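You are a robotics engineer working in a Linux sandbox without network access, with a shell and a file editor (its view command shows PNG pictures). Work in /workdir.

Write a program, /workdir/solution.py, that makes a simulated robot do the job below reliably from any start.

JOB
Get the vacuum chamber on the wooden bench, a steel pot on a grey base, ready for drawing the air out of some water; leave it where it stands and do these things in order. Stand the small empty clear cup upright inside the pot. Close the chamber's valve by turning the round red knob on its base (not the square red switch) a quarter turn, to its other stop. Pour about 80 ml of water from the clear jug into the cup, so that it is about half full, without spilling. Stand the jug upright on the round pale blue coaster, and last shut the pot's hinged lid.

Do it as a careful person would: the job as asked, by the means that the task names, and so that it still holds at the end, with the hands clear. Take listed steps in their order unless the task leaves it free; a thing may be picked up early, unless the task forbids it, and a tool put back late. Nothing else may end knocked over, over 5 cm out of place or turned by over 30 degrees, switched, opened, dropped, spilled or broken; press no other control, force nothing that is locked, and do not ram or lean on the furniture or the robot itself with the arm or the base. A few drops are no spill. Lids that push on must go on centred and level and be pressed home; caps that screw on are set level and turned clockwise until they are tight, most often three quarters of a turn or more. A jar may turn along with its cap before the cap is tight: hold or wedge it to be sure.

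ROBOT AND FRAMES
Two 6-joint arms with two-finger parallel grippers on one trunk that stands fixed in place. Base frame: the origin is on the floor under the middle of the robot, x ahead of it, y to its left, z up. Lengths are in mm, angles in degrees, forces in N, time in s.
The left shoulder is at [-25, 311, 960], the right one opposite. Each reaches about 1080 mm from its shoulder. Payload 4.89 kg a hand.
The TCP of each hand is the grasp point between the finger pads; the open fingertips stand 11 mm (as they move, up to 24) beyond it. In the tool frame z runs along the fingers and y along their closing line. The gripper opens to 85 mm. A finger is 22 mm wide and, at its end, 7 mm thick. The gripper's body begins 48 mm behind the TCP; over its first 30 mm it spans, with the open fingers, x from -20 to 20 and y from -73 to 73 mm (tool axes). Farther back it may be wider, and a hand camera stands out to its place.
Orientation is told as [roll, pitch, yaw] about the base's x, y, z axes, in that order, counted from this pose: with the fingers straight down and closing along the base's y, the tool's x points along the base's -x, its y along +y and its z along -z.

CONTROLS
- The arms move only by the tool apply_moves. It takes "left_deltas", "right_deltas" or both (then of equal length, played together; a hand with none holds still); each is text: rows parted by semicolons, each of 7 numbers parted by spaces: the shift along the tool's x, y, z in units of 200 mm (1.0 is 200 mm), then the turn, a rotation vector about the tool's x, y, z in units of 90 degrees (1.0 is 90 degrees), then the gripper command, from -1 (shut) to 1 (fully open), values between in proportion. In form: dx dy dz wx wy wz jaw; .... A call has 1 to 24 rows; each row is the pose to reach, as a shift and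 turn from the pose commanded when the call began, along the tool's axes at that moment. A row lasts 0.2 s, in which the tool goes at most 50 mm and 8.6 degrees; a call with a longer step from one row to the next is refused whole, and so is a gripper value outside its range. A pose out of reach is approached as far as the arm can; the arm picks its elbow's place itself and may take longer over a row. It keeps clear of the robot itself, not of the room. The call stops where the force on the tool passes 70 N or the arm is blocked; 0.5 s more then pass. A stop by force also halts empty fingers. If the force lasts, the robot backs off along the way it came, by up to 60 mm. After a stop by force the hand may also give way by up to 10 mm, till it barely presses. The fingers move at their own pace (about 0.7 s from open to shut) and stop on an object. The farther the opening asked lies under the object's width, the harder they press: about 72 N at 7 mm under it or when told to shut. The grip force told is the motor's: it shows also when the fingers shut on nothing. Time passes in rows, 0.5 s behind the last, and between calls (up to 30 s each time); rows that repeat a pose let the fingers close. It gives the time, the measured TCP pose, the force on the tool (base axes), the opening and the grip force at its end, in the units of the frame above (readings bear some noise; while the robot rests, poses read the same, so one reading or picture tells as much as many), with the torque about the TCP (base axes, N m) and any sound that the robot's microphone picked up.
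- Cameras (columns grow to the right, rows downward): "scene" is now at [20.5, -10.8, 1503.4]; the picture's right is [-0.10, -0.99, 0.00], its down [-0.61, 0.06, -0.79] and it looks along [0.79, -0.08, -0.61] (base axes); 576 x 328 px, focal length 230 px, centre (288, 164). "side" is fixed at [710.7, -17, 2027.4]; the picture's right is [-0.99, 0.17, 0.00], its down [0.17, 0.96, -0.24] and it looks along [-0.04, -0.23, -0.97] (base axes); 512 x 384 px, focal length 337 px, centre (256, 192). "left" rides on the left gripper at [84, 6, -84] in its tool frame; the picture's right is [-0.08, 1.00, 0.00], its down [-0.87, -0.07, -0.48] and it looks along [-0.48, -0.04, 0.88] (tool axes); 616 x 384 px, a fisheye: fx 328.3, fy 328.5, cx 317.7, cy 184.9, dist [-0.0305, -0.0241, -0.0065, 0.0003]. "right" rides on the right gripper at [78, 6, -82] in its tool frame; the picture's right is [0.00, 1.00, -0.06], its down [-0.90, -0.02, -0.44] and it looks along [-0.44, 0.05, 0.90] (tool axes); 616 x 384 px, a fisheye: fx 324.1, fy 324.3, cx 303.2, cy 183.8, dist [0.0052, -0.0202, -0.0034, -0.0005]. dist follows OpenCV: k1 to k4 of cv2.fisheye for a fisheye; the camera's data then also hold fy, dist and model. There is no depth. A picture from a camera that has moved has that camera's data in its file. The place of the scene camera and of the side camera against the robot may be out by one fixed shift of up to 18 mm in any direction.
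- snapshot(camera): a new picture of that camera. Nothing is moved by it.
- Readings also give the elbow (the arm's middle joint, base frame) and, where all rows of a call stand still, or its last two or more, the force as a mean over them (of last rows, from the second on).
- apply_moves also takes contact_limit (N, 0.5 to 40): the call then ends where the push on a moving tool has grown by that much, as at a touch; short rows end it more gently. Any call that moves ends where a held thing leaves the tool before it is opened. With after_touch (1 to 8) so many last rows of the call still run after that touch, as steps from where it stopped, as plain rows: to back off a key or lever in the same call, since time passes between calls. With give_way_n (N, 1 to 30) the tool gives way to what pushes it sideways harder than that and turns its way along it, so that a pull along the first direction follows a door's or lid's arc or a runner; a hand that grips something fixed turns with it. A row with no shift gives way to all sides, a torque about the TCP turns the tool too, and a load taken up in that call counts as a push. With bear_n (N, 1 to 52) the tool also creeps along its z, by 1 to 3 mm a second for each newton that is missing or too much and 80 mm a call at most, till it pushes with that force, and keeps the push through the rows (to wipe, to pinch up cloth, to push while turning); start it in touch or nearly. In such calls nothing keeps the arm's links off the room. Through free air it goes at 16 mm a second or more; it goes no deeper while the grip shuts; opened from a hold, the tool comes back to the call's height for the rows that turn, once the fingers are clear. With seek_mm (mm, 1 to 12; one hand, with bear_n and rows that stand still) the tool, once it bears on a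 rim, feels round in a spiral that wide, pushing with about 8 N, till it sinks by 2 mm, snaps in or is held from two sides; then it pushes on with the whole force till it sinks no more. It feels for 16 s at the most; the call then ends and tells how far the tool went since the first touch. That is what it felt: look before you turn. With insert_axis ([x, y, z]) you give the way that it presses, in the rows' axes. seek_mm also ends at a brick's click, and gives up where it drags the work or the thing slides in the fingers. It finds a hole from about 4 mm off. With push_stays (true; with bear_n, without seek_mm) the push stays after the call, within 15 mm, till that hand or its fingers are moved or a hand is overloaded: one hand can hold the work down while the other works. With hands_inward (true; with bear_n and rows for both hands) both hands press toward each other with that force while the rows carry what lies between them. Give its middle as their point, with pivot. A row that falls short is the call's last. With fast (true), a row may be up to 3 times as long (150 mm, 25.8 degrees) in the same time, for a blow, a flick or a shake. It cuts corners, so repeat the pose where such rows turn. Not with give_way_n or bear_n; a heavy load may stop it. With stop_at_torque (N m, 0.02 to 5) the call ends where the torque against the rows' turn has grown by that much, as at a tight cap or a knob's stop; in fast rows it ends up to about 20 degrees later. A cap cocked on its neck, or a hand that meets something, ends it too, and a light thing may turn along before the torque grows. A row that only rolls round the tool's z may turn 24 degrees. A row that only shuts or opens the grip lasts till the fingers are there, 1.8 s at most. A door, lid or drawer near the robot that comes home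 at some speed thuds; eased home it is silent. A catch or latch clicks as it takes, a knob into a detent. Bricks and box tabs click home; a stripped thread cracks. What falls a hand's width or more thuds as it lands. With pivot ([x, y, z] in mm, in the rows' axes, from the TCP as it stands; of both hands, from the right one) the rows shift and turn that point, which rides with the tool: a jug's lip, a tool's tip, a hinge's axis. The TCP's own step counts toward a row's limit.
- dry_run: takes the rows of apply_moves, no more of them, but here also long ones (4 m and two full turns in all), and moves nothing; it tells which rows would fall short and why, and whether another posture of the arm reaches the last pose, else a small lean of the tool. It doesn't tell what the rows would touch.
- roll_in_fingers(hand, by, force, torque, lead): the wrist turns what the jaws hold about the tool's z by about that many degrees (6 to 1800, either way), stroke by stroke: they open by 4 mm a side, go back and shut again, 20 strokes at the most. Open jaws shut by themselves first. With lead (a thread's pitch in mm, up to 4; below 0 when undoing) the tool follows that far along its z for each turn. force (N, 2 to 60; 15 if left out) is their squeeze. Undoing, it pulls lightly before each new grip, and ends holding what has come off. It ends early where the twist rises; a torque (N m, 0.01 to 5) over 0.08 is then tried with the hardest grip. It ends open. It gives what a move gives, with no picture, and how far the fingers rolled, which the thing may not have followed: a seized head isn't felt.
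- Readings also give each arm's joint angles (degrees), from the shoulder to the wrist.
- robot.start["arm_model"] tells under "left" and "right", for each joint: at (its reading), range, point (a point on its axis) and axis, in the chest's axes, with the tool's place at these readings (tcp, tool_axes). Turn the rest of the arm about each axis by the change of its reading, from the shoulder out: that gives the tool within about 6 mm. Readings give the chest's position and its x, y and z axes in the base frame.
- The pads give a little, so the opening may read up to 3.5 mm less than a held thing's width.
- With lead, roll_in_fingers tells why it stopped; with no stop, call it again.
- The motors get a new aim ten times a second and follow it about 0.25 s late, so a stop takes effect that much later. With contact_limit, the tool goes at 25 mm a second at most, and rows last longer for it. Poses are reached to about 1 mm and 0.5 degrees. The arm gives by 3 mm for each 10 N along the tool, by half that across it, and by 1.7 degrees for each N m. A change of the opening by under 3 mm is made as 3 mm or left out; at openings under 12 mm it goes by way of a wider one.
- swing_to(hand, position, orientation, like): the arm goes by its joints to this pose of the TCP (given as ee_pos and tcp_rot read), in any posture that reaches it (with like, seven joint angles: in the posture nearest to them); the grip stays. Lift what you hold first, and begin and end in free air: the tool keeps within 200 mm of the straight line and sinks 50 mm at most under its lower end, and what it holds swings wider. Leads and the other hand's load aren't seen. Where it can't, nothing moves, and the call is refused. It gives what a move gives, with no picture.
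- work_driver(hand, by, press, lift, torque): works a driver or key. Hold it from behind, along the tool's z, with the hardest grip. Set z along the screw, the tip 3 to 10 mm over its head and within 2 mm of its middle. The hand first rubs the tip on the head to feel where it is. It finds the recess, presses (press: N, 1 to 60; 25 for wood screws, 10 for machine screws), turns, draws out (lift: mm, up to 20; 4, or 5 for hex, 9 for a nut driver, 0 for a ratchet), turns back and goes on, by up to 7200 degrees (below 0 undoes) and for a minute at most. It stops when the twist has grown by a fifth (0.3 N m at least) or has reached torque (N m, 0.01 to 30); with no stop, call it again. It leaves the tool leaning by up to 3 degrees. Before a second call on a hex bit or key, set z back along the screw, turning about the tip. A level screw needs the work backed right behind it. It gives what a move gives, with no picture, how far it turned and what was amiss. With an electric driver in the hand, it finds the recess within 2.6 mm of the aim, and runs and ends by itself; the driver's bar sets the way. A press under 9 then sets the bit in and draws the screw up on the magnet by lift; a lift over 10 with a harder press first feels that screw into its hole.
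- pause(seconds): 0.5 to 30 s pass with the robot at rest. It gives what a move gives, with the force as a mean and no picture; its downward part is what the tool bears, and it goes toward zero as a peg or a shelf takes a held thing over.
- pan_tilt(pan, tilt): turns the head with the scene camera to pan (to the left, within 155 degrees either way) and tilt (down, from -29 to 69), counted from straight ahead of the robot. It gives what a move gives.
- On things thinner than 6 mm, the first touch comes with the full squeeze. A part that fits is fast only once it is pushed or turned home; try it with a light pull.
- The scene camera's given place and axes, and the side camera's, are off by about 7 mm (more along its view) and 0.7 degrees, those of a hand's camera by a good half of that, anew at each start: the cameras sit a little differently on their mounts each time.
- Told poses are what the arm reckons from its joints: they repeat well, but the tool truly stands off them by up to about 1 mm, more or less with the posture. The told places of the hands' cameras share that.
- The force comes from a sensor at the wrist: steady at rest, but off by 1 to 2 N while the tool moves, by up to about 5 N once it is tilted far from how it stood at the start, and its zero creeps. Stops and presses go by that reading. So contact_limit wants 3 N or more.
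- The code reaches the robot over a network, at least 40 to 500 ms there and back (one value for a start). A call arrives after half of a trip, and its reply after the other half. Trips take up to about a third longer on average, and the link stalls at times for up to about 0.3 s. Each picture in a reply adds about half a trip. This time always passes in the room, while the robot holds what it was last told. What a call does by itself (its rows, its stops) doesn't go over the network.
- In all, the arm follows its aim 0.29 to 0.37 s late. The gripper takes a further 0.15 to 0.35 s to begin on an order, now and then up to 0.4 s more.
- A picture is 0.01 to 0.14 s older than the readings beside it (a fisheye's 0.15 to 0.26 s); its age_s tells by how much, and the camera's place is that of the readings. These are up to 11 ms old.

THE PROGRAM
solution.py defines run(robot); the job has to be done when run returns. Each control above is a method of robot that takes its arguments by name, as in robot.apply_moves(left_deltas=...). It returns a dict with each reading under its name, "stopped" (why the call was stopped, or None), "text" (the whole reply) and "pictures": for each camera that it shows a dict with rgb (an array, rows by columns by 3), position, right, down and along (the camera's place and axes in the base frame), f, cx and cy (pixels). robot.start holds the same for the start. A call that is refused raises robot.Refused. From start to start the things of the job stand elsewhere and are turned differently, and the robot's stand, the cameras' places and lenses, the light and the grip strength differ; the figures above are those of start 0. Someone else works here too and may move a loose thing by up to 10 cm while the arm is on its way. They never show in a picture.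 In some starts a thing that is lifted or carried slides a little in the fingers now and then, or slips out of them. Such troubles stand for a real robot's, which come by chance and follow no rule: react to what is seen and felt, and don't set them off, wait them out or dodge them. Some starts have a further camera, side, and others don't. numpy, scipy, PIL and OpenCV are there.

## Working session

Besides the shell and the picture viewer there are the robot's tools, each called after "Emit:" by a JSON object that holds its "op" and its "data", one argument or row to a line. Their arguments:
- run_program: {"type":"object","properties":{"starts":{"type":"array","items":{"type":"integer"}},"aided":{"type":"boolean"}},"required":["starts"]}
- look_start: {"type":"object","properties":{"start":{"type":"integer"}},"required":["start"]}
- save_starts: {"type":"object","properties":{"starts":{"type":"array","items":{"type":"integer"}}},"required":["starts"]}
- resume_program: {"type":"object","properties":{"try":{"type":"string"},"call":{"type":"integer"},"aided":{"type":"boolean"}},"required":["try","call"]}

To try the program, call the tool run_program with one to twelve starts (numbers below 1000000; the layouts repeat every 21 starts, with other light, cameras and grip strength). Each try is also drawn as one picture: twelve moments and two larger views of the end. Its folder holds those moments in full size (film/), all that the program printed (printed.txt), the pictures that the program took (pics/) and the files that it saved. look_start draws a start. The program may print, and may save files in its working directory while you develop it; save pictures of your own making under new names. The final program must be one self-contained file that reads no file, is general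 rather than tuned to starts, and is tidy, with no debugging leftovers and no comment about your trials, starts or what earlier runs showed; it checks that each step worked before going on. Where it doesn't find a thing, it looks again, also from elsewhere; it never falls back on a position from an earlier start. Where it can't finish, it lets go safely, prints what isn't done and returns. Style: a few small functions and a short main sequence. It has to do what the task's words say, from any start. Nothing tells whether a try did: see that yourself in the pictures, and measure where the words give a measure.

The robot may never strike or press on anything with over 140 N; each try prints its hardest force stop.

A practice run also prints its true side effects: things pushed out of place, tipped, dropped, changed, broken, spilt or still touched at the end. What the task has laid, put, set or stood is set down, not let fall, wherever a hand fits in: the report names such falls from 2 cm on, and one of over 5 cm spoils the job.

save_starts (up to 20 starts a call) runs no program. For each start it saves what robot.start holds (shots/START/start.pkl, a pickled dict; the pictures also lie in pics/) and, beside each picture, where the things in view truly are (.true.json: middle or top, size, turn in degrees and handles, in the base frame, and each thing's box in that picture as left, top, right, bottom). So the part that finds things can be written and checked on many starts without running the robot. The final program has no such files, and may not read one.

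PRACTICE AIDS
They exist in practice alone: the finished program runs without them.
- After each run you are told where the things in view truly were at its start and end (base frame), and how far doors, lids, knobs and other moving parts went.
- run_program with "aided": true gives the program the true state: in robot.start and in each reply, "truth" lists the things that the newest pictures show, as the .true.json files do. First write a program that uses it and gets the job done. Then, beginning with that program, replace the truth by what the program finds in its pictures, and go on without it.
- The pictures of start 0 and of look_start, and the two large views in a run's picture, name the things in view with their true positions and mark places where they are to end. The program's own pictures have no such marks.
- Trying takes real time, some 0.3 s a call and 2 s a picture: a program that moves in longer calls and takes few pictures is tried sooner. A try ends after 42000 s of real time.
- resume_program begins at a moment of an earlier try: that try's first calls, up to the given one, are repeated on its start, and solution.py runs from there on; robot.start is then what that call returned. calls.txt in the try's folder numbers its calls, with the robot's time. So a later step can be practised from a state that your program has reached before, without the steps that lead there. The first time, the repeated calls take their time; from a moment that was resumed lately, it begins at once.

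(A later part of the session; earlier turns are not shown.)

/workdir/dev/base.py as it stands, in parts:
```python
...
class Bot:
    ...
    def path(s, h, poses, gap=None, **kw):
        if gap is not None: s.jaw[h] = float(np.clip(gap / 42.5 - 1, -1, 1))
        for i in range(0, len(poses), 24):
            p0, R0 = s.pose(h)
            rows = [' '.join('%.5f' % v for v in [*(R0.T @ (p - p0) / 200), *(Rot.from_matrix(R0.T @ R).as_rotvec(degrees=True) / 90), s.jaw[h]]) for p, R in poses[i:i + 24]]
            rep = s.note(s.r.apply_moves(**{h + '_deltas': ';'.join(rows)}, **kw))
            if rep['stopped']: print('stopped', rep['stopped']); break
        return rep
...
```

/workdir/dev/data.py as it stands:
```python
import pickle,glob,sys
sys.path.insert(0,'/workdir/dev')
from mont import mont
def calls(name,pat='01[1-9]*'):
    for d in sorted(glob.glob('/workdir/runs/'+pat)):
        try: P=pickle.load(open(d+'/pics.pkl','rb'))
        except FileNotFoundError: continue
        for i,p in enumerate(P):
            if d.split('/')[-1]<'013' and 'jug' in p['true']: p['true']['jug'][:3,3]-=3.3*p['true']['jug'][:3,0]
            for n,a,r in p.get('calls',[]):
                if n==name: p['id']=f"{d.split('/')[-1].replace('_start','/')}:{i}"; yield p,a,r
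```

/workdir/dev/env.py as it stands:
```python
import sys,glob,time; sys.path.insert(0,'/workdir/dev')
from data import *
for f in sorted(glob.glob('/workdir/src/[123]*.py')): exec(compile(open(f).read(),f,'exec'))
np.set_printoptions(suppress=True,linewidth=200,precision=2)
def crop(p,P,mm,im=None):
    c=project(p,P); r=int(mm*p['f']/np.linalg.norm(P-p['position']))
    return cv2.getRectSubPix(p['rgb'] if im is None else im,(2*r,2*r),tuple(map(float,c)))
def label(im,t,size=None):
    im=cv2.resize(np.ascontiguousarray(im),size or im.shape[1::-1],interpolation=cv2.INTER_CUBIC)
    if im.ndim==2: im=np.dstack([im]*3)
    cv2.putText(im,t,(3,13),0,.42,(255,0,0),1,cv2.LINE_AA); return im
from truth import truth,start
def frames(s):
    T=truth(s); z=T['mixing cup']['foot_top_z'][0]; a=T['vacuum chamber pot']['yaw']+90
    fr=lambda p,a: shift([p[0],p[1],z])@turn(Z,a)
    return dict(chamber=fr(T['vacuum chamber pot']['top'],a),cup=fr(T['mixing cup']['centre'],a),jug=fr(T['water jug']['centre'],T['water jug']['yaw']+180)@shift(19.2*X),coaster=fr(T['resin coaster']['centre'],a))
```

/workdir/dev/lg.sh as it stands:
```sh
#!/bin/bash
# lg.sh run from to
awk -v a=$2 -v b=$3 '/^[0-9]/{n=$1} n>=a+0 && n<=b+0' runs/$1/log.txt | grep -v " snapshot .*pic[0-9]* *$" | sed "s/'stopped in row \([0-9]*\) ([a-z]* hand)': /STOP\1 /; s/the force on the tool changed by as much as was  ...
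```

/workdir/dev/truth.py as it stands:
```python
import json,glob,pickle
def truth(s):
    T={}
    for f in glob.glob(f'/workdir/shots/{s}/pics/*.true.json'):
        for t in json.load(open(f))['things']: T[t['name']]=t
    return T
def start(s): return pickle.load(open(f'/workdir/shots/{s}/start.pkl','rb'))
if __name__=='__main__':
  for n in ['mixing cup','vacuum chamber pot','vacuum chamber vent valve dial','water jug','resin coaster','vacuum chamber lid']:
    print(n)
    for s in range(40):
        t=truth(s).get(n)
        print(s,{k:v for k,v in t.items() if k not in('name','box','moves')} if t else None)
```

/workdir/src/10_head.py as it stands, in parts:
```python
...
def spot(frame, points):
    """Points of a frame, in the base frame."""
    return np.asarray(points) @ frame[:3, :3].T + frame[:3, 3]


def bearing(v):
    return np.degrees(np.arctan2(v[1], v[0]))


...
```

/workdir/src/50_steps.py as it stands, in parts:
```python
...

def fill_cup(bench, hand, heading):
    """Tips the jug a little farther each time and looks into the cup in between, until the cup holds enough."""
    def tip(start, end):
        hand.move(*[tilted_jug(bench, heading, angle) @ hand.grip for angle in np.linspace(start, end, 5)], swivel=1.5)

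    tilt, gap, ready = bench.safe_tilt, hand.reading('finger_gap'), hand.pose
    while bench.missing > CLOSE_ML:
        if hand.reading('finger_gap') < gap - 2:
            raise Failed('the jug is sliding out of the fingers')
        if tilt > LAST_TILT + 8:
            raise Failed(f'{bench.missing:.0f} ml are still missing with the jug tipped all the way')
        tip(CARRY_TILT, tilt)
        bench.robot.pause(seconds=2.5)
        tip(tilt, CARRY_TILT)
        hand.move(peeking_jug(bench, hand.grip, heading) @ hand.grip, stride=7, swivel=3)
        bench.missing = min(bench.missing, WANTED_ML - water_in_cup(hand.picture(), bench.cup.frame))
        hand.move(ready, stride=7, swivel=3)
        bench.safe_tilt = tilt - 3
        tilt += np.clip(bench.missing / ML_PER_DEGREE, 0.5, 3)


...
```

Emit:
{"op": "run_program", "data": {
  "starts": [0,14,16,17,18,29],
  "aided": true
}}

```text
start 0: the program ran to its end; ended at 585 s after 203 calls; force stops 0; side effects: none; picture: runs/020_start0/film.png
truly, at the start (base frame, mm): mixing cup middle [718.0, -675.0, 837.0], turned -37.0 degrees; vacuum chamber pot top [780.0, -223.0, 858.0], turned -91.0 degrees; vacuum chamber vent valve dial middle [659.0, -289.0, 827.0], turned to 90.0 degrees (shut 0.0, open 90.0); water jug middle [756.0, 139.0, 886.0], turned 168.0 degrees; resin coaster middle [682.0, -49.0, 806.0], turned -96.0 degrees; vacuum chamber lid middle [879.0, -225.0, 1050.0], turned to 95.0 degrees (shut 0.0, open 95.0)
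truly, at the end (base frame, mm): mixing cup middle [778.0, -224.0, 893.0], turned -37.0 degrees; vacuum chamber pot top [780.0, -222.0, 858.0], turned -91.0 degrees; vacuum chamber vent valve dial middle [659.0, -288.0, 827.0], turned to 0.0 degrees (shut 0.0, open 90.0); water jug middle [671.0, -73.0, 894.0], turned -131.0 degrees; resin coaster middle [683.0, -48.0, 806.0], turned -96.0 degrees; vacuum chamber lid middle [778.0, -222.0, 960.0], turned to -0.0 degrees (shut 0.0, open 95.0)
truly, parts that move: vacuum chamber vent valve dial turns from 0 (shut) to 90 (open) degrees: 90 at the start, -0 to 90 on the way, 0 at the end; vacuum chamber lid turns from 0 (shut) to 95 (open) degrees: 95 at the start, -0 to 95 on the way, -0 at the end; vacuum chamber pump switch turns from 0 (shut) to 44 (open) degrees: -0 at the start, -0 to -0 on the way, -0 at the end; switch opener lever turns from 60 (shut) to 0 (open) degrees: 60 at the start, 60 to 60 on the way, 60 at the end; brass tip cleaner wool slides from 0 (shut) to 9 (open) mm: -0 at the start, -0 to -0 on the way, -0 at the end; vacuum chamber gauge needle turns from 0 (shut) to 245 (open) degrees: -0 at the start, -0 to -0 on the way, -0 at the end; test keyboard control key slides from 0 (shut) to 4 (open) mm: -0 at the start, -0 to -0 on the way, -0 at the end; test keyboard system key slides from 0 (shut) to 4 (open) mm: -0 at the start, -0 to -0 on the way, -0 at the end
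pour_water: the jug is sliding out of the fingers
All done.
camera errors [[-4.8, -3.5, 8.3], [-0.4, -2.3, 1.9]]

start 14: the program ran to its end; ended at 397 s after 147 calls; force stops 0; side effects: bench jug tipped; spilled 70 ml or g; bench jug is still touched; bench jug was dropped, not set down; something was spilt; picture: runs/020_start14/film.png
truly, at the start (base frame, mm): mixing cup middle [488.0, -430.0, 831.0], turned 15.0 degrees; vacuum chamber pot top [373.0, 2.0, 851.0], turned -88.0 degrees; vacuum chamber vent valve dial middle [255.0, -70.0, 820.0], turned to 90.0 degrees (shut 0.0, open 90.0); water jug middle [385.0, 422.0, 879.0], turned 93.0 degrees; resin coaster middle [256.0, 233.0, 799.0], turned -178.0 degrees; vacuum chamber lid middle [472.0, 5.0, 1044.0], turned to 95.0 degrees (shut 0.0, open 95.0); switch opener lever middle [541.0, 388.0, 1011.0], turned to 60.0 degrees (shut 60.0, open 0.0)
truly, at the end (base frame, mm): mixing cup middle [372.0, 2.0, 887.0], turned 18.0 degrees; vacuum chamber pot top [373.0, 3.0, 851.0], turned -88.0 degrees; vacuum chamber vent valve dial middle [255.0, -69.0, 820.0], turned to 0.0 degrees (shut 0.0, open 90.0); water jug middle [230.0, -141.0, 843.0], turned -63.0 degrees; resin coaster middle [256.0, 233.0, 799.0], turned -178.0 degrees; vacuum chamber lid middle [472.0, 5.0, 1044.0], turned to 95.0 degrees (shut 0.0, open 95.0); switch opener lever middle [541.0, 388.0, 1011.0], turned to 60.0 degrees (shut 60.0, open 0.0)
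truly, parts that move: vacuum chamber vent valve dial turns from 0 (shut) to 90 (open) degrees: 90 at the start, 0 to 90 on the way, 0 at the end; vacuum chamber lid turns from 0 (shut) to 95 (open) degrees: 95 at the start, 94.9 to 95 on the way, 95 at the end; switch opener lever turns from 60 (shut) to 0 (open) degrees: 60 at the start, 60 to 60 on the way, 60 at the end; vacuum chamber pump switch turns from 0 (shut) to 44 (open) degrees: -0 at the start, -0 to -0 on the way, -0 at the end; switch force tester probe slides from 0 (shut) to 46 (open) mm: 0 at the start, 0 to 0 on the way, 0 at the end; test keyboard control key slides from 0 (shut) to 4 (open) mm: -0 at the start, -0 to -0 on the way, -0 at the end; test keyboard system key slides from 0 (shut) to 4 (open) mm: -0 at the start, -0 to -0 on the way, -0 at the end; test keyboard shift key slides from 0 (shut) to 4 (open) mm: -0 at the start, -0 to -0 on the way, -0 at the end
pour_water: stopped in row 9 (left hand): the held thing left the tool; the commanded pose is now the measured one
pour_water: the jug is nowhere to be seen standing upright
Not done: pour water, stand jug, shut lid
camera errors [[-0.2, 1.1, 4.9], [-0.6, -3.9, 3.6]]

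start 16: the program ran to its end; ended at 533 s after 167 calls; force stops 0; side effects: none; picture: runs/020_start16/film.png
truly, at the start (base frame, mm): mixing cup middle [516.0, -378.0, 835.0], turned -97.0 degrees; vacuum chamber pot top [597.0, 63.0, 856.0], turned -89.0 degrees; vacuum chamber vent valve dial middle [478.0, -8.0, 825.0], turned to 90.0 degrees (shut 0.0, open 90.0); water jug middle [496.0, 424.0, 884.0], turned 13.0 degrees; resin coaster middle [487.0, 242.0, 804.0], turned -106.0 degrees; vacuum chamber lid middle [691.0, 65.0, 1049.0], turned to 92.3 degrees (shut 0.0, open 95.0)
truly, at the end (base frame, mm): mixing cup middle [595.0, 63.0, 891.0], turned -97.0 degrees; vacuum chamber pot top [596.0, 63.0, 856.0], turned -89.0 degrees; vacuum chamber vent valve dial middle [478.0, -7.0, 825.0], turned to 0.0 degrees (shut 0.0, open 90.0); water jug middle [509.0, 396.0, 884.0], turned 1.0 degrees; resin coaster middle [487.0, 242.0, 804.0], turned -106.0 degrees; vacuum chamber lid middle [691.0, 65.0, 1049.0], turned to 92.3 degrees (shut 0.0, open 95.0)
truly, parts that move: vacuum chamber vent valve dial turns from 0 (shut) to 90 (open) degrees: 90 at the start, -0 to 90 on the way, 0 at the end; vacuum chamber lid turns from 0 (shut) to 95 (open) degrees: 92.3 at the start, 92.3 to 92.3 on the way, 92.3 at the end; vacuum chamber pump switch turns from 0 (shut) to 44 (open) degrees: -0 at the start, -0 to -0 on the way, -0 at the end; switch opener lever turns from 60 (shut) to 0 (open) degrees: 60 at the start, 60 to 60 on the way, 60 at the end; test keyboard control key slides from 0 (shut) to 4 (open) mm: -0 at the start, -0 to -0 on the way, -0 at the end; test keyboard system key slides from 0 (shut) to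 4 (open) mm: -0 at the start, -0 to -0 on the way, -0 at the end; test keyboard shift key slides from 0 (shut) to 4 (open) mm: -0 at the start, -0 to -0 on the way, -0 at the end; test keyboard alt key slides from 0 (shut) to 4 (open) mm: -0 at the start, -0 to -0 on the way, -0 at the end
pour_water: the jug is sliding out of the fingers
pour_water: the jug is sliding out of the fingers
Not done: pour water, stand jug, shut lid
camera errors [[-6.8, 0.6, 4.9], [1.1, -1.0, 0.4]]

start 17: the program ran to its end; ended at 477 s after 167 calls; force stops 0; side effects: none; picture: runs/020_start17/film.png
truly, at the start (base frame, mm): mixing cup middle [296.0, -387.0, 826.0], turned -27.0 degrees; vacuum chamber pot top [384.0, 30.0, 847.0], turned -88.0 degrees; vacuum chamber vent valve dial middle [266.0, -43.0, 816.0], turned to 90.0 degrees (shut 0.0, open 90.0); water jug middle [306.0, 488.0, 875.0], turned 88.0 degrees; resin coaster middle [277.0, 240.0, 795.0], turned -153.0 degrees; vacuum chamber lid middle [483.0, 34.0, 1040.0], turned to 95.0 degrees (shut 0.0, open 95.0); switch opener lever middle [564.0, 388.0, 1007.0], turned to 60.0 degrees (shut 60.0, open 0.0); keyboard middle [869.0, 229.0, 1300.0], turned -88.0 degrees
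truly, at the end (base frame, mm): mixing cup middle [383.0, 26.0, 882.0], turned -29.0 degrees; vacuum chamber pot top [383.0, 30.0, 847.0], turned -88.0 degrees; vacuum chamber vent valve dial middle [266.0, -42.0, 816.0], turned to 0.0 degrees (shut 0.0, open 90.0); water jug middle [259.0, 257.0, 883.0], turned 153.0 degrees; resin coaster middle [277.0, 240.0, 795.0], turned -153.0 degrees; vacuum chamber lid middle [381.0, 30.0, 949.0], turned to -0.0 degrees (shut 0.0, open 95.0); switch opener lever middle [564.0, 388.0, 1007.0], turned to 60.0 degrees (shut 60.0, open 0.0)
truly, parts that move: vacuum chamber vent valve dial turns from 0 (shut) to 90 (open) degrees: 90 at the start, -0 to 90 on the way, 0 at the end; vacuum chamber lid turns from 0 (shut) to 95 (open) degrees: 95 at the start, -0 to 95 on the way, -0 at the end; switch opener lever turns from 60 (shut) to 0 (open) degrees: 60 at the start, 60 to 60 on the way, 60 at the end; vacuum chamber pump switch turns from 0 (shut) to 44 (open) degrees: -0 at the start, -0 to -0 on the way, -0 at the end; test keyboard control key slides from 0 (shut) to 4 (open) mm: -0 at the start, -0 to -0 on the way, -0 at the end; test keyboard system key slides from 0 (shut) to 4 (open) mm: -0 at the start, -0 to -0 on the way, -0 at the end; test keyboard shift key slides from 0 (shut) to 4 (open) mm: -0 at the start, -0 to -0 on the way, -0 at the end; test keyboard alt key slides from 0 (shut) to 4 (open) mm: -0 at the start, -0 to -0 on the way, -0 at the end
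All done.
camera errors [[-1.1, -0.5, 2.5], [0.7, 0.1, -6.1]]

start 18: the program ran to its end; ended at 437 s after 157 calls; force stops 0; side effects: none; picture: runs/020_start18/film.png
truly, at the start (base frame, mm): mixing cup middle [639.0, -362.0, 842.0], turned 1.0 degrees; vacuum chamber pot top [762.0, 60.0, 862.0], turned -91.0 degrees; vacuum chamber vent valve dial middle [641.0, -6.0, 831.0], turned to 90.0 degrees (shut 0.0, open 90.0); water jug middle [687.0, 431.0, 890.0], turned -125.0 degrees; resin coaster middle [657.0, 225.0, 810.0], turned 101.0 degrees; vacuum chamber lid middle [852.0, 58.0, 1056.0], turned to 89.0 degrees (shut 0.0, open 95.0)
truly, at the end (base frame, mm): mixing cup middle [767.0, 62.0, 898.0], turned -2.0 degrees; vacuum chamber pot top [762.0, 60.0, 862.0], turned -91.0 degrees; vacuum chamber vent valve dial middle [641.0, -5.0, 831.0], turned to 0.0 degrees (shut 0.0, open 90.0); water jug middle [639.0, 203.0, 898.0], turned -156.0 degrees; resin coaster middle [657.0, 225.0, 810.0], turned 102.0 degrees; vacuum chamber lid middle [760.0, 60.0, 965.0], turned to -0.0 degrees (shut 0.0, open 95.0)
truly, parts that move: vacuum chamber vent valve dial turns from 0 (shut) to 90 (open) degrees: 90 at the start, -0 to 90 on the way, 0 at the end; vacuum chamber lid turns from 0 (shut) to 95 (open) degrees: 89 at the start, -0 to 89 on the way, -0 at the end; vacuum chamber pump switch turns from 0 (shut) to 44 (open) degrees: -0 at the start, -0 to -0 on the way, -0 at the end; switch opener lever turns from 60 (shut) to 0 (open) degrees: 60 at the start, 60 to 60 on the way, 60 at the end; brass tip cleaner wool slides from 0 (shut) to 9 (open) mm: -0 at the start, -0 to -0 on the way, -0 at the end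; printed case brass insert slides from 0 (shut) to 4 (open) mm: 0 at the start, 0 to 0 on the way, 0 at the end; test keyboard control key slides from 0 (shut) to 4 (open) mm: -0 at the start, -0 to -0 on the way, -0 at the end; test keyboard system key slides from 0 (shut) to 4 (open) mm: -0 at the start, -0 to -0 on the way, -0 at the end
All done.
camera errors [[1.8, -3.1, -3.5], [-3.6, 3.0, -7.2]]

start 29: the program ran to its end; ended at 445 s after 169 calls; force stops 0; side effects: none; picture: runs/020_start29/film.png
truly, at the start (base frame, mm): mixing cup middle [455.0, -433.0, 830.0], turned 46.0 degrees; vacuum chamber pot top [427.0, 16.0, 851.0], turned -84.0 degrees; vacuum chamber vent valve dial middle [315.0, -64.0, 820.0], turned to 90.0 degrees (shut 0.0, open 90.0); water jug middle [414.0, 371.0, 879.0], turned 83.0 degrees; resin coaster middle [325.0, 206.0, 799.0], turned -116.0 degrees; vacuum chamber lid middle [526.0, 26.0, 1044.0], turned to 95.0 degrees (shut 0.0, open 95.0); switch opener lever middle [621.0, 393.0, 1011.0], turned to 60.0 degrees (shut 60.0, open 0.0)
truly, at the end (base frame, mm): mixing cup middle [427.0, 15.0, 886.0], turned 46.0 degrees; vacuum chamber pot top [427.0, 16.0, 851.0], turned -84.0 degrees; vacuum chamber vent valve dial middle [315.0, -64.0, 820.0], turned to 0.0 degrees (shut 0.0, open 90.0); water jug middle [300.0, 196.0, 887.0], turned 176.0 degrees; resin coaster middle [325.0, 206.0, 799.0], turned -116.0 degrees; vacuum chamber lid middle [425.0, 16.0, 953.0], turned to -0.0 degrees (shut 0.0, open 95.0)
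truly, parts that move: vacuum chamber vent valve dial turns from 0 (shut) to 90 (open) degrees: 90 at the start, -0 to 90 on the way, 0 at the end; vacuum chamber lid turns from 0 (shut) to 95 (open) degrees: 95 at the start, -0 to 95 on the way, -0 at the end; switch opener lever turns from 60 (shut) to 0 (open) degrees: 60 at the start, 60 to 60 on the way, 60 at the end; vacuum chamber pump switch turns from 0 (shut) to 44 (open) degrees: -0 at the start, -0 to -0 on the way, -0 at the end; test keyboard control key slides from 0 (shut) to 4 (open) mm: -0 at the start, -0 to -0 on the way, -0 at the end; test keyboard system key slides from 0 (shut) to 4 (open) mm: -0 at the start, -0 to -0 on the way, -0 at the end; test keyboard alt key slides from 0 (shut) to 4 (open) mm: -0 at the start, -0 to -0 on the way, -0 at the end; test keyboard shift key slides from 0 (shut) to 4 (open) mm: -0 at the start, -0 to -0 on the way, -0 at the end
All done.
camera errors [[-0.9, 1.1, -4.8], [-2.0, -2.5, 6.5]]
```

```bash
cd /workdir; for s in 0 14 16 17 18 29; do echo -n "$s: "; grep water_in_cup runs/020_start$s/log.txt | awk '{printf "%s ",$2}'; grep -o "([0-9]*s)" runs/020_start$s/log.txt | tr -d '(s)' | awk '{t+=$1} END {printf "  %d min\n", t/60}'; done; cd dev; python3 sl.py '020*'; cd ..; dev/lg.sh 020_start14 118 142 200 30 | sed 's/fill_cup//'
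```

```text
0: 0.0 0.0 0.0 0.0 0.0 50.2 79.7   43 min
14:   29 min
16: 0.0 0.0 0.0 37.6 37.6   38 min
17: 0.0 0.0 0.0 39.7 78.5   39 min
18: 0.0 0.0 0.0 0.0 77.3   37 min
29: 0.0 0.0 0.0 0.0 87.0   37 min
020_start0 
   [80.0/71N] 32sc(1,4|g0.6,0.2)78.9 38st(0,1|g0.6,0.2)78.0 57sf(1,3|g0.6,0.2)76.4 84sc(1,3|g0.9,0.3)75.7 end 92 
   [80.5/72N] 95st(1,3|g0.6,0.2)79.1 114sc(0,3|g0.6,0.2)78.0 end 135
020_start14 
   [80.0/33N] end 22 
   [78.0/33N] end 44
020_start16 
   [80.0/70N] end 124 
   [80.0/71N] 37st(-1,-2|g0.6,0.2)80.0 40sf(-0,6|g0.5,0.5)78.9 44sf(-2,5|g0.6,0.2)77.1 end 75
020_start17 
   [79.9/68N] 2sc(143,48|g-0.3,1.0)79.9 end 23 
   [80.2/68N] 88sf(-0,2|g0.5,0.5)79.9 end 139
020_start18 
   [80.8/30N] 74sf(1,3|g0.5,0.5)80.5 122sc(1,4|g0.6,0.2)79.2 132sc(1,3|g0.9,0.3)77.9 end 145
020_start29 
   [79.6/79N] 2sc(212,19|g0.0,1.0)79.6 15sc(-1,1|g-0.0,1.0)79.2 end 21 
   [80.3/79N] 39sf(-1,3|g0.5,0.5)80.1 end 130
118 t=320.7 clear_hands>release l [301,76,1117] [-58,-31,-13] F[-2,-1,0] gap 85.1/0.1 
119 t=322.3 clear_hands l [298,121,1179] [-57,-31,-13] F[-1,-1,0] gap 85.1/0.0 lid=95.0
120 t=325.8 clear_hands>travel l [328,396,1374] [-0,0,24] F[-0,-0,-0] gap 85.1/0.0 
121 t=331.5 _dev_locate>locate>sight>look>travel l [319,189,1037] [-0,30,-30] F[1,2,-0] gap 85.1/0.0 
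 find_coaster [256,233,795,1,97] 0.2s
123 t=338.4 _dev_locate>locate>sight>look>travel l [281,212,911] [0,14,-29] F[0,1,-0] gap 85.1/0.0 
 find_coaster [256,232,795,1,100] 0.5s
125 t=344.3 _dev_locate>locate>sight>look>travel>travel l [327,396,1375] [0,-0,24] F[-0,-0,-0] gap 85.1/0.1 
126 t=347.6 _dev_locate>locate>sight>look>travel r [120,-94,1170] [29,0,-29] F[0,0,-0] gap 84.9/0.0 
 find_jug None 0.5s
128 t=352.7 _dev_locate>locate>sight>look>travel>travel r [326,-396,1373] [0,-0,-25] F[0,0,-0] gap 84.9/0.2 
129 t=354.9 _dev_locate>locate>sight>look>travel l [410,334,1197] [0,30,14] F[0,1,-0] gap 85.1/0.1 
 find_jug None 0.7s
131 t=359.6 _dev_locate>locate>sight>look>travel l [415,194,1198] [-0,29,0] F[0,1,-0] gap 85.1/0.1 
 find_jug None 0.5s
133 t=365.0 _dev_locate>locate>sight>look>travel l [407,514,1199] [-0,30,0] F[0,1,-0] gap 85.1/0.0 
 find_jug None 0.9s
135 t=370.2 _dev_locate>locate>sight>look>travel l [384,335,1187] [-10,-10,15] F[-1,-0,-0] gap 85.1/0.0 
 find_jug None 0.4s
137 t=374.1 _dev_locate>locate>sight>look>travel>travel l [326,396,1374] [-0,-0,24] F[-0,0,-0] gap 85.1/0.1 
138 t=376.1 _dev_locate>locate>sight>look>travel r [361,-329,1210] [-0,15,-14] F[-0,-0,-0] gap 84.9/0.1 jug=([230,-141,843],-64,58)
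139 t=376.1 _dev_locate>locate>sight>look>picture snapshot 'right'} pic32 jug=([230,-141,843],-63,58)
 find_jug None 0.4s
140 t=379.8 _dev_locate>locate>sight>look>travel>travel r [326,-396,1374] [0,-0,-25] F[1,-0,-0] gap 84.9/0.0 
141 t=383.5 _dev_locate>locate>sight>look>travel l [339,721,1211] [0,15,30] F[0,1,-0] gap 85.1/0.1 
 find_jug None 0.6s
```

```bash
cd /workdir && dev/lg.sh 020_start14 98 117 190 30 | sed 's/fill_cup//'; python3 - <<'EOF'
import sys; sys.path.insert(0,'/workdir/dev')
from env import *
for p,a,r in calls('find_jug','020*'):
    if a[1]==0 and r is not None and 'move_jug' not in p['tag']:
        e=np.linalg.inv(p['true']['jug'])@r; print(p['id'],e[:3,3].round(1),round(bearing(e[:,0]),1),' hand at',spot(np.linalg.inv(p['true']['jug']),p['pose'][p['cam']][:3,3]).round())
EOF
```

```text
98 t=255.8 take>travel l [376,417,1056] [0,-15,-77] F[-1,-0,0] gap 85.1/0.1 
 find_jug [385,406,797,12,100] 0.1s
100 t=259.6 take>approach l {cl6} [378,441,996] [0,-15,-77] F[-0,-0,-0] gap 85.1/0.1 
 find_jug [385,406,797,12,67] 0.1s
102 t=264.0 take>approach l {cl6} [367,484,933] [-1,-69,-76] F[-2,-1,1] gap 85.1/0.1 
103 t=267.0 take>approach l {cl6} [377,436,919] [0,-70,-77] F[-1,-0,1] gap 85.1/0.0 
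104 t=269.0 take>approach l {cl6} [385,407,924] [0,-70,-78] F[-2,-1,-0] gap 85.1/0.0 jug=([372,391,879],-163,0)
105 t=271.5 take>grasp>set_gap l [386,407,924] [0,-69,-78] F[-2,-1,-1] gap 78.0/33.1 jug=([371,385,880],-163,0)
106 t=277.2 carry l {cl18} [386,338,954] [0,-69,-74] F[-2,-1,-7] gap 78.0/32.7 jug=([373,315,910],-160,0)
107 t=282.1 carry l {cl18} [387,238,952] [0,-69,-69] F[-1,-1,-7] gap 78.0/32.9 jug=([376,214,908],-155,1)
108 t=286.8 carry l {cl18} [405,229,1029] [-57,-55,-16] F[-2,-1,-6] gap 78.0/33.0 jug=([376,198,999],-154,29)
109 t=291.4 carry l {cl18} [401,198,1084] [-74,-37,-4] F[-1,-0,-7] gap 76.8/32.6 jug=([365,163,1070],-157,51)
110 t=296.1 carry l {cl18} [364,113,1083] [-74,-37,-4] F[-1,-0,-7] gap 76.8/32.6 jug=([328,78,1069],-156,51)
111 t=300.8 carry l {cl18} [328,24,1083] [-74,-37,-4] F[-1,-0,-7] gap 76.8/33.0 jug=([291,-11,1069],-156,51)
112 t=305.4 carry l {cl18} [306,-25,1044] [-74,-37,-4] F[-1,-1,-6] gap 76.8/32.7 jug=([269,-60,1030],-156,51)
113 t=307.4 >tip l [308,-24,1038] [-77,-31,-2] F[-2,-0,-6] gap 76.8/32.9 jug=([271,-60,1030],-156,57)
114 t=310.7  pause {'seconds': 2.5} [-1.78,-1.25,-6.72] [0.77,-0,0.33] jug=([270,-60,1030],-156,58)
115 t=312.5 >tip l [306,-24,1044] [-74,-37,-4] F[-0,-0,-7] gap 76.8/32.6 jug=([269,-60,1030],-156,51)
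116 t=315.1  l [323,4,1091] [-58,-31,-14] F[-1,-0,0] gap 66.5/0.1 {STOP9 'the held thing left the tool; the commanded pose is now the measured one'} jug=([230,-141,843],-63,58) lid=9
117 t=316.5 clear_hands>release>set_gap l [323,4,1091] [-58,-31,-14] F[-1,-0,0] gap 85.1/0.0 
020/0:19 [0.7 2.  1.4] -0.9  hand at [ -4.  15. 262.]
020/0:20 [1.1 3.  2.4] -0.8  hand at [  2.  38. 200.]
020/0:28 [0.7 2.7 3.1] -0.4  hand at [ -6.  17. 257.]
020/0:29 [0.4 3.1 1.8] -0.3  hand at [  2.  38. 202.]
020/14:23 [0.4 1.5 2.6] -1.5  hand at [ -6.  14. 261.]
020/14:24 [0.  2.  2.8] -1.4  hand at [  2.  37. 201.]
020/16:19 [-0.4 -2.7  2.4] -0.7  hand at [  5. -15. 261.]
020/16:20 [-0.3 -3.7  2.9] -0.6  hand at [ -1. -37. 201.]
020/16:29 [-0.5 -2.9  2.2] 0.0  hand at [  6. -14. 262.]
020/16:30 [-0.5 -3.7  3.2] 0.1  hand at [ -0. -38. 200.]
020/17:23 [ 0.1 -1.4  2.2] -0.2  hand at [  7. -15. 260.]
020/17:24 [ 0.7 -1.3  2.1] -0.2  hand at [  0. -36. 200.]
020/18:23 [1.2 1.6 1. ] -0.3  hand at [ -5.  14. 261.]
020/18:24 [0.9 2.1 1.7] -0.3  hand at [  1.  37. 199.]
020/29:23 [0.7 2.2 2.6] -1.1  hand at [ -4.  15. 262.]
020/29:24 [0.8 3.  2.5] -1.2  hand at [  2.  37. 201.]
```

```bash
cd /workdir && sed -n '/^def pour_water/,$p' runs/017_start16/solution.py | tail -32 | cut -c1-220; cat runs/017_start16/printed.txt | cut -c1-200 | head -30; dev/lg.sh 017_start16 40 75 170 40
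```

```text
    return g
_run, _init = run, Bench.__init__
def _spy_init(self, robot): _init(self, robot); DEV['bench'] = self
Bench.__init__ = _spy_init
def run(robot):
    G = globals()
    for n in ('find_cup', 'find_jug', 'find_coaster', 'find_chamber', 'find_rim', 'find_knob', 'water_in_cup', 'find_held_jug'): G[n] = spied(n, G[n])
    DEV['spy'] = Spy(robot)
    try: _run(DEV['spy'])
    finally: pickle.dump(DEV['pics'], open('pics.pkl', 'wb')); print('camera errors', [h.camera_error.round(1).tolist() for h in DEV['bench'].hands])

def run(robot):
    spy = DEV['spy'] = Spy(robot); b = Bench(spy); W = true_frames()
    b.chamber, b.jug.frame, b.coaster.frame = W['chamber'], W['jug'], W['coaster']
    def report(h, tag):
        r = h.reply; t = DEV['T']['water jug']; T = h.pose
        print(f"{tag} {t['tilt']} c{spot(np.linalg.inv(T), np.array(t['centre'])).round().astype(int)} F{(h.reading('force') @ T[:3, :3]).round().astype(int)} g{h.reading('finger_gap')}", end='; ')
    def way(az, up, lean=70):
        g = shift(up * Z) @ pointing(az, lean) @ turn(Z, 180) @ shift(-3 * Z); return np.array([g @ shift(-70 * Z), g])
    h, az = ranked(lambda h, az: strain(h.side, b.jug.frame @ way(az, 115), b.obstacles(h, b.jug), 85), b.hands, (90, -90))[0]
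    b.travel(h, b.jug.frame @ way(az, 120)[0])
    try:
      for off, pinch in ((0, 0), (1.5, 0), (-1.5, 0), (3, 0), (-3, 0), (3, 1), (-3, 1)):
        F = true_frames()['jug']; w = F @ shift(off * X) @ way(az, 119); h.move(w[0], w[1] @ shift(-45 * Z), stride=15); h.picture(); y0 = DEV['T']['water jug']['yaw']
        print('\n', off, end=' ')
        if pinch:
            h.move(w[1] @ shift(-26 * Z), stride=4); h.set_gap(60); report(h, 'pinch'); h.set_gap(85)
        hit = h.move(w[1], stride=4, contact_limit=8); print(hit, round(between(h.pose, w[1])), end=' '); report(h, 'in'); print('yaw', DEV['T']['water jug']['yaw'] - y0, end=' ')
        h.set_gap(60); report(h, 'shut'); print('yaw', DEV['T']['water jug']['yaw'] - y0, end=' '); h.picture(); h.set_gap(85)
        h.move(w[0], stride=8)
        if abs(DEV['T']['water jug']['yaw'] - y0) > 5: print('(after', DEV['T']['water jug']['yaw'] - y0, end=')')
    finally: pickle.dump(DEV['pics'], open('pics.pkl', 'wb'))

 0 False 1 in 0 c[-32 -19  15] F[1 2 1] g85.3; yaw 0.0 shut 0 c[-32 -19  16] F[1 1 0] g83.5; yaw -1.0 
 1.5 False 1 in 0 c[-33 -21  15] F[1 2 0] g85.3; yaw 0.0 shut 0 c[-33 -19  16] F[ 1  1 -1] g83.2; yaw 0.0 
 -1.5 False 1 in 0 c[-32 -18  16] F[2 3 0] g85.3; yaw 0.0 shut 0 c[-33 -20  16] F[2 1 1] g83.2; yaw 1.0 
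 3 False 1 in 0 c[-32 -21  17] F[2 1 0] g85.3; yaw -2.0 shut 0 c[-32 -20  18] F[2 1 0] g83.2; yaw -2.0 
 -3 False 1 in 0 c[-32 -18  17] F[2 3 0] g85.3; yaw 2.0 shut 0 c[-32 -19  17] F[1 2 0] g83.2; yaw 2.0 
 3 pinch 0 c[-32 -19  43] F[2 1 0] g72.8; False 1 in 0 c[-32 -20  16] F[0 1 1] g85.3; yaw 0.0 shut 0 c[-32 -19  16] F[2 1 0] g83.5; yaw 0.0 
 -3 pinch 0 c[-33 -19  43] F[1 3 0] g72.5; False 1 in 0 c[-32 -20  17] F[1 2 0] g85.3; yaw 0.0 shut 0 c[-32 -19  18] F[ 2  1 -1] g83.2; yaw 0.0 
41 t=81.9 l [469,438,928] [0,70,103] F[-2,-1,0] gap 85.3/0.1 
42 t=83.8 set_gap l [469,439,928] [0,70,103] F[-0,-0,1] gap 72.8/70.7 jug=([495,415,884],13,0)
43 t=85.5 set_gap l [469,439,928] [0,70,103] F[-2,-1,0] gap 85.3/0.1 
44 t=88.1 l {cl8} [474,414,919] [-0,69,102] F[-0,-0,0] gap 85.3/0.2 
45 t=90.2 set_gap l [474,414,919] [-1,69,101] F[-0,-0,1] gap 83.5/70.7 jug=([494,415,884],13,0)
47 t=92.9 set_gap l [474,414,919] [-0,69,102] F[-1,-1,0] gap 85.3/0.1 
48 t=95.8 l [459,478,944] [-0,70,102] F[-1,-2,0] gap 85.3/0.1 
49 t=97.4 l [467,455,934] [-0,69,102] F[-2,-1,0] gap 85.3/0.0 
51 t=100.2 l [472,438,929] [1,70,104] F[-2,-1,0] gap 85.3/0.2 
52 t=102.1 set_gap l [472,438,929] [1,70,104] F[-3,-1,0] gap 72.5/70.6 jug=([498,414,884],14,0)
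53 t=103.8 set_gap l [472,438,929] [1,70,103] F[-2,-1,0] gap 84.7/0.1 
54 t=106.4 l {cl8} [477,414,920] [-0,69,103] F[-1,-0,0] gap 85.3/0.9 jug=([498,414,884],13,0)
55 t=108.3 set_gap l [477,413,920] [-0,69,103] F[-1,-0,2] gap 83.2/70.9 jug=([498,413,884],13,0)
57 t=111.0 set_gap l [477,413,919] [-0,69,103] F[-2,-2,0] gap 85.3/0.0 jug=([497,413,884],13,0)
58 t=114.0 l [463,478,944] [-0,69,102] F[-2,-2,0] gap 85.3/0.0 
```

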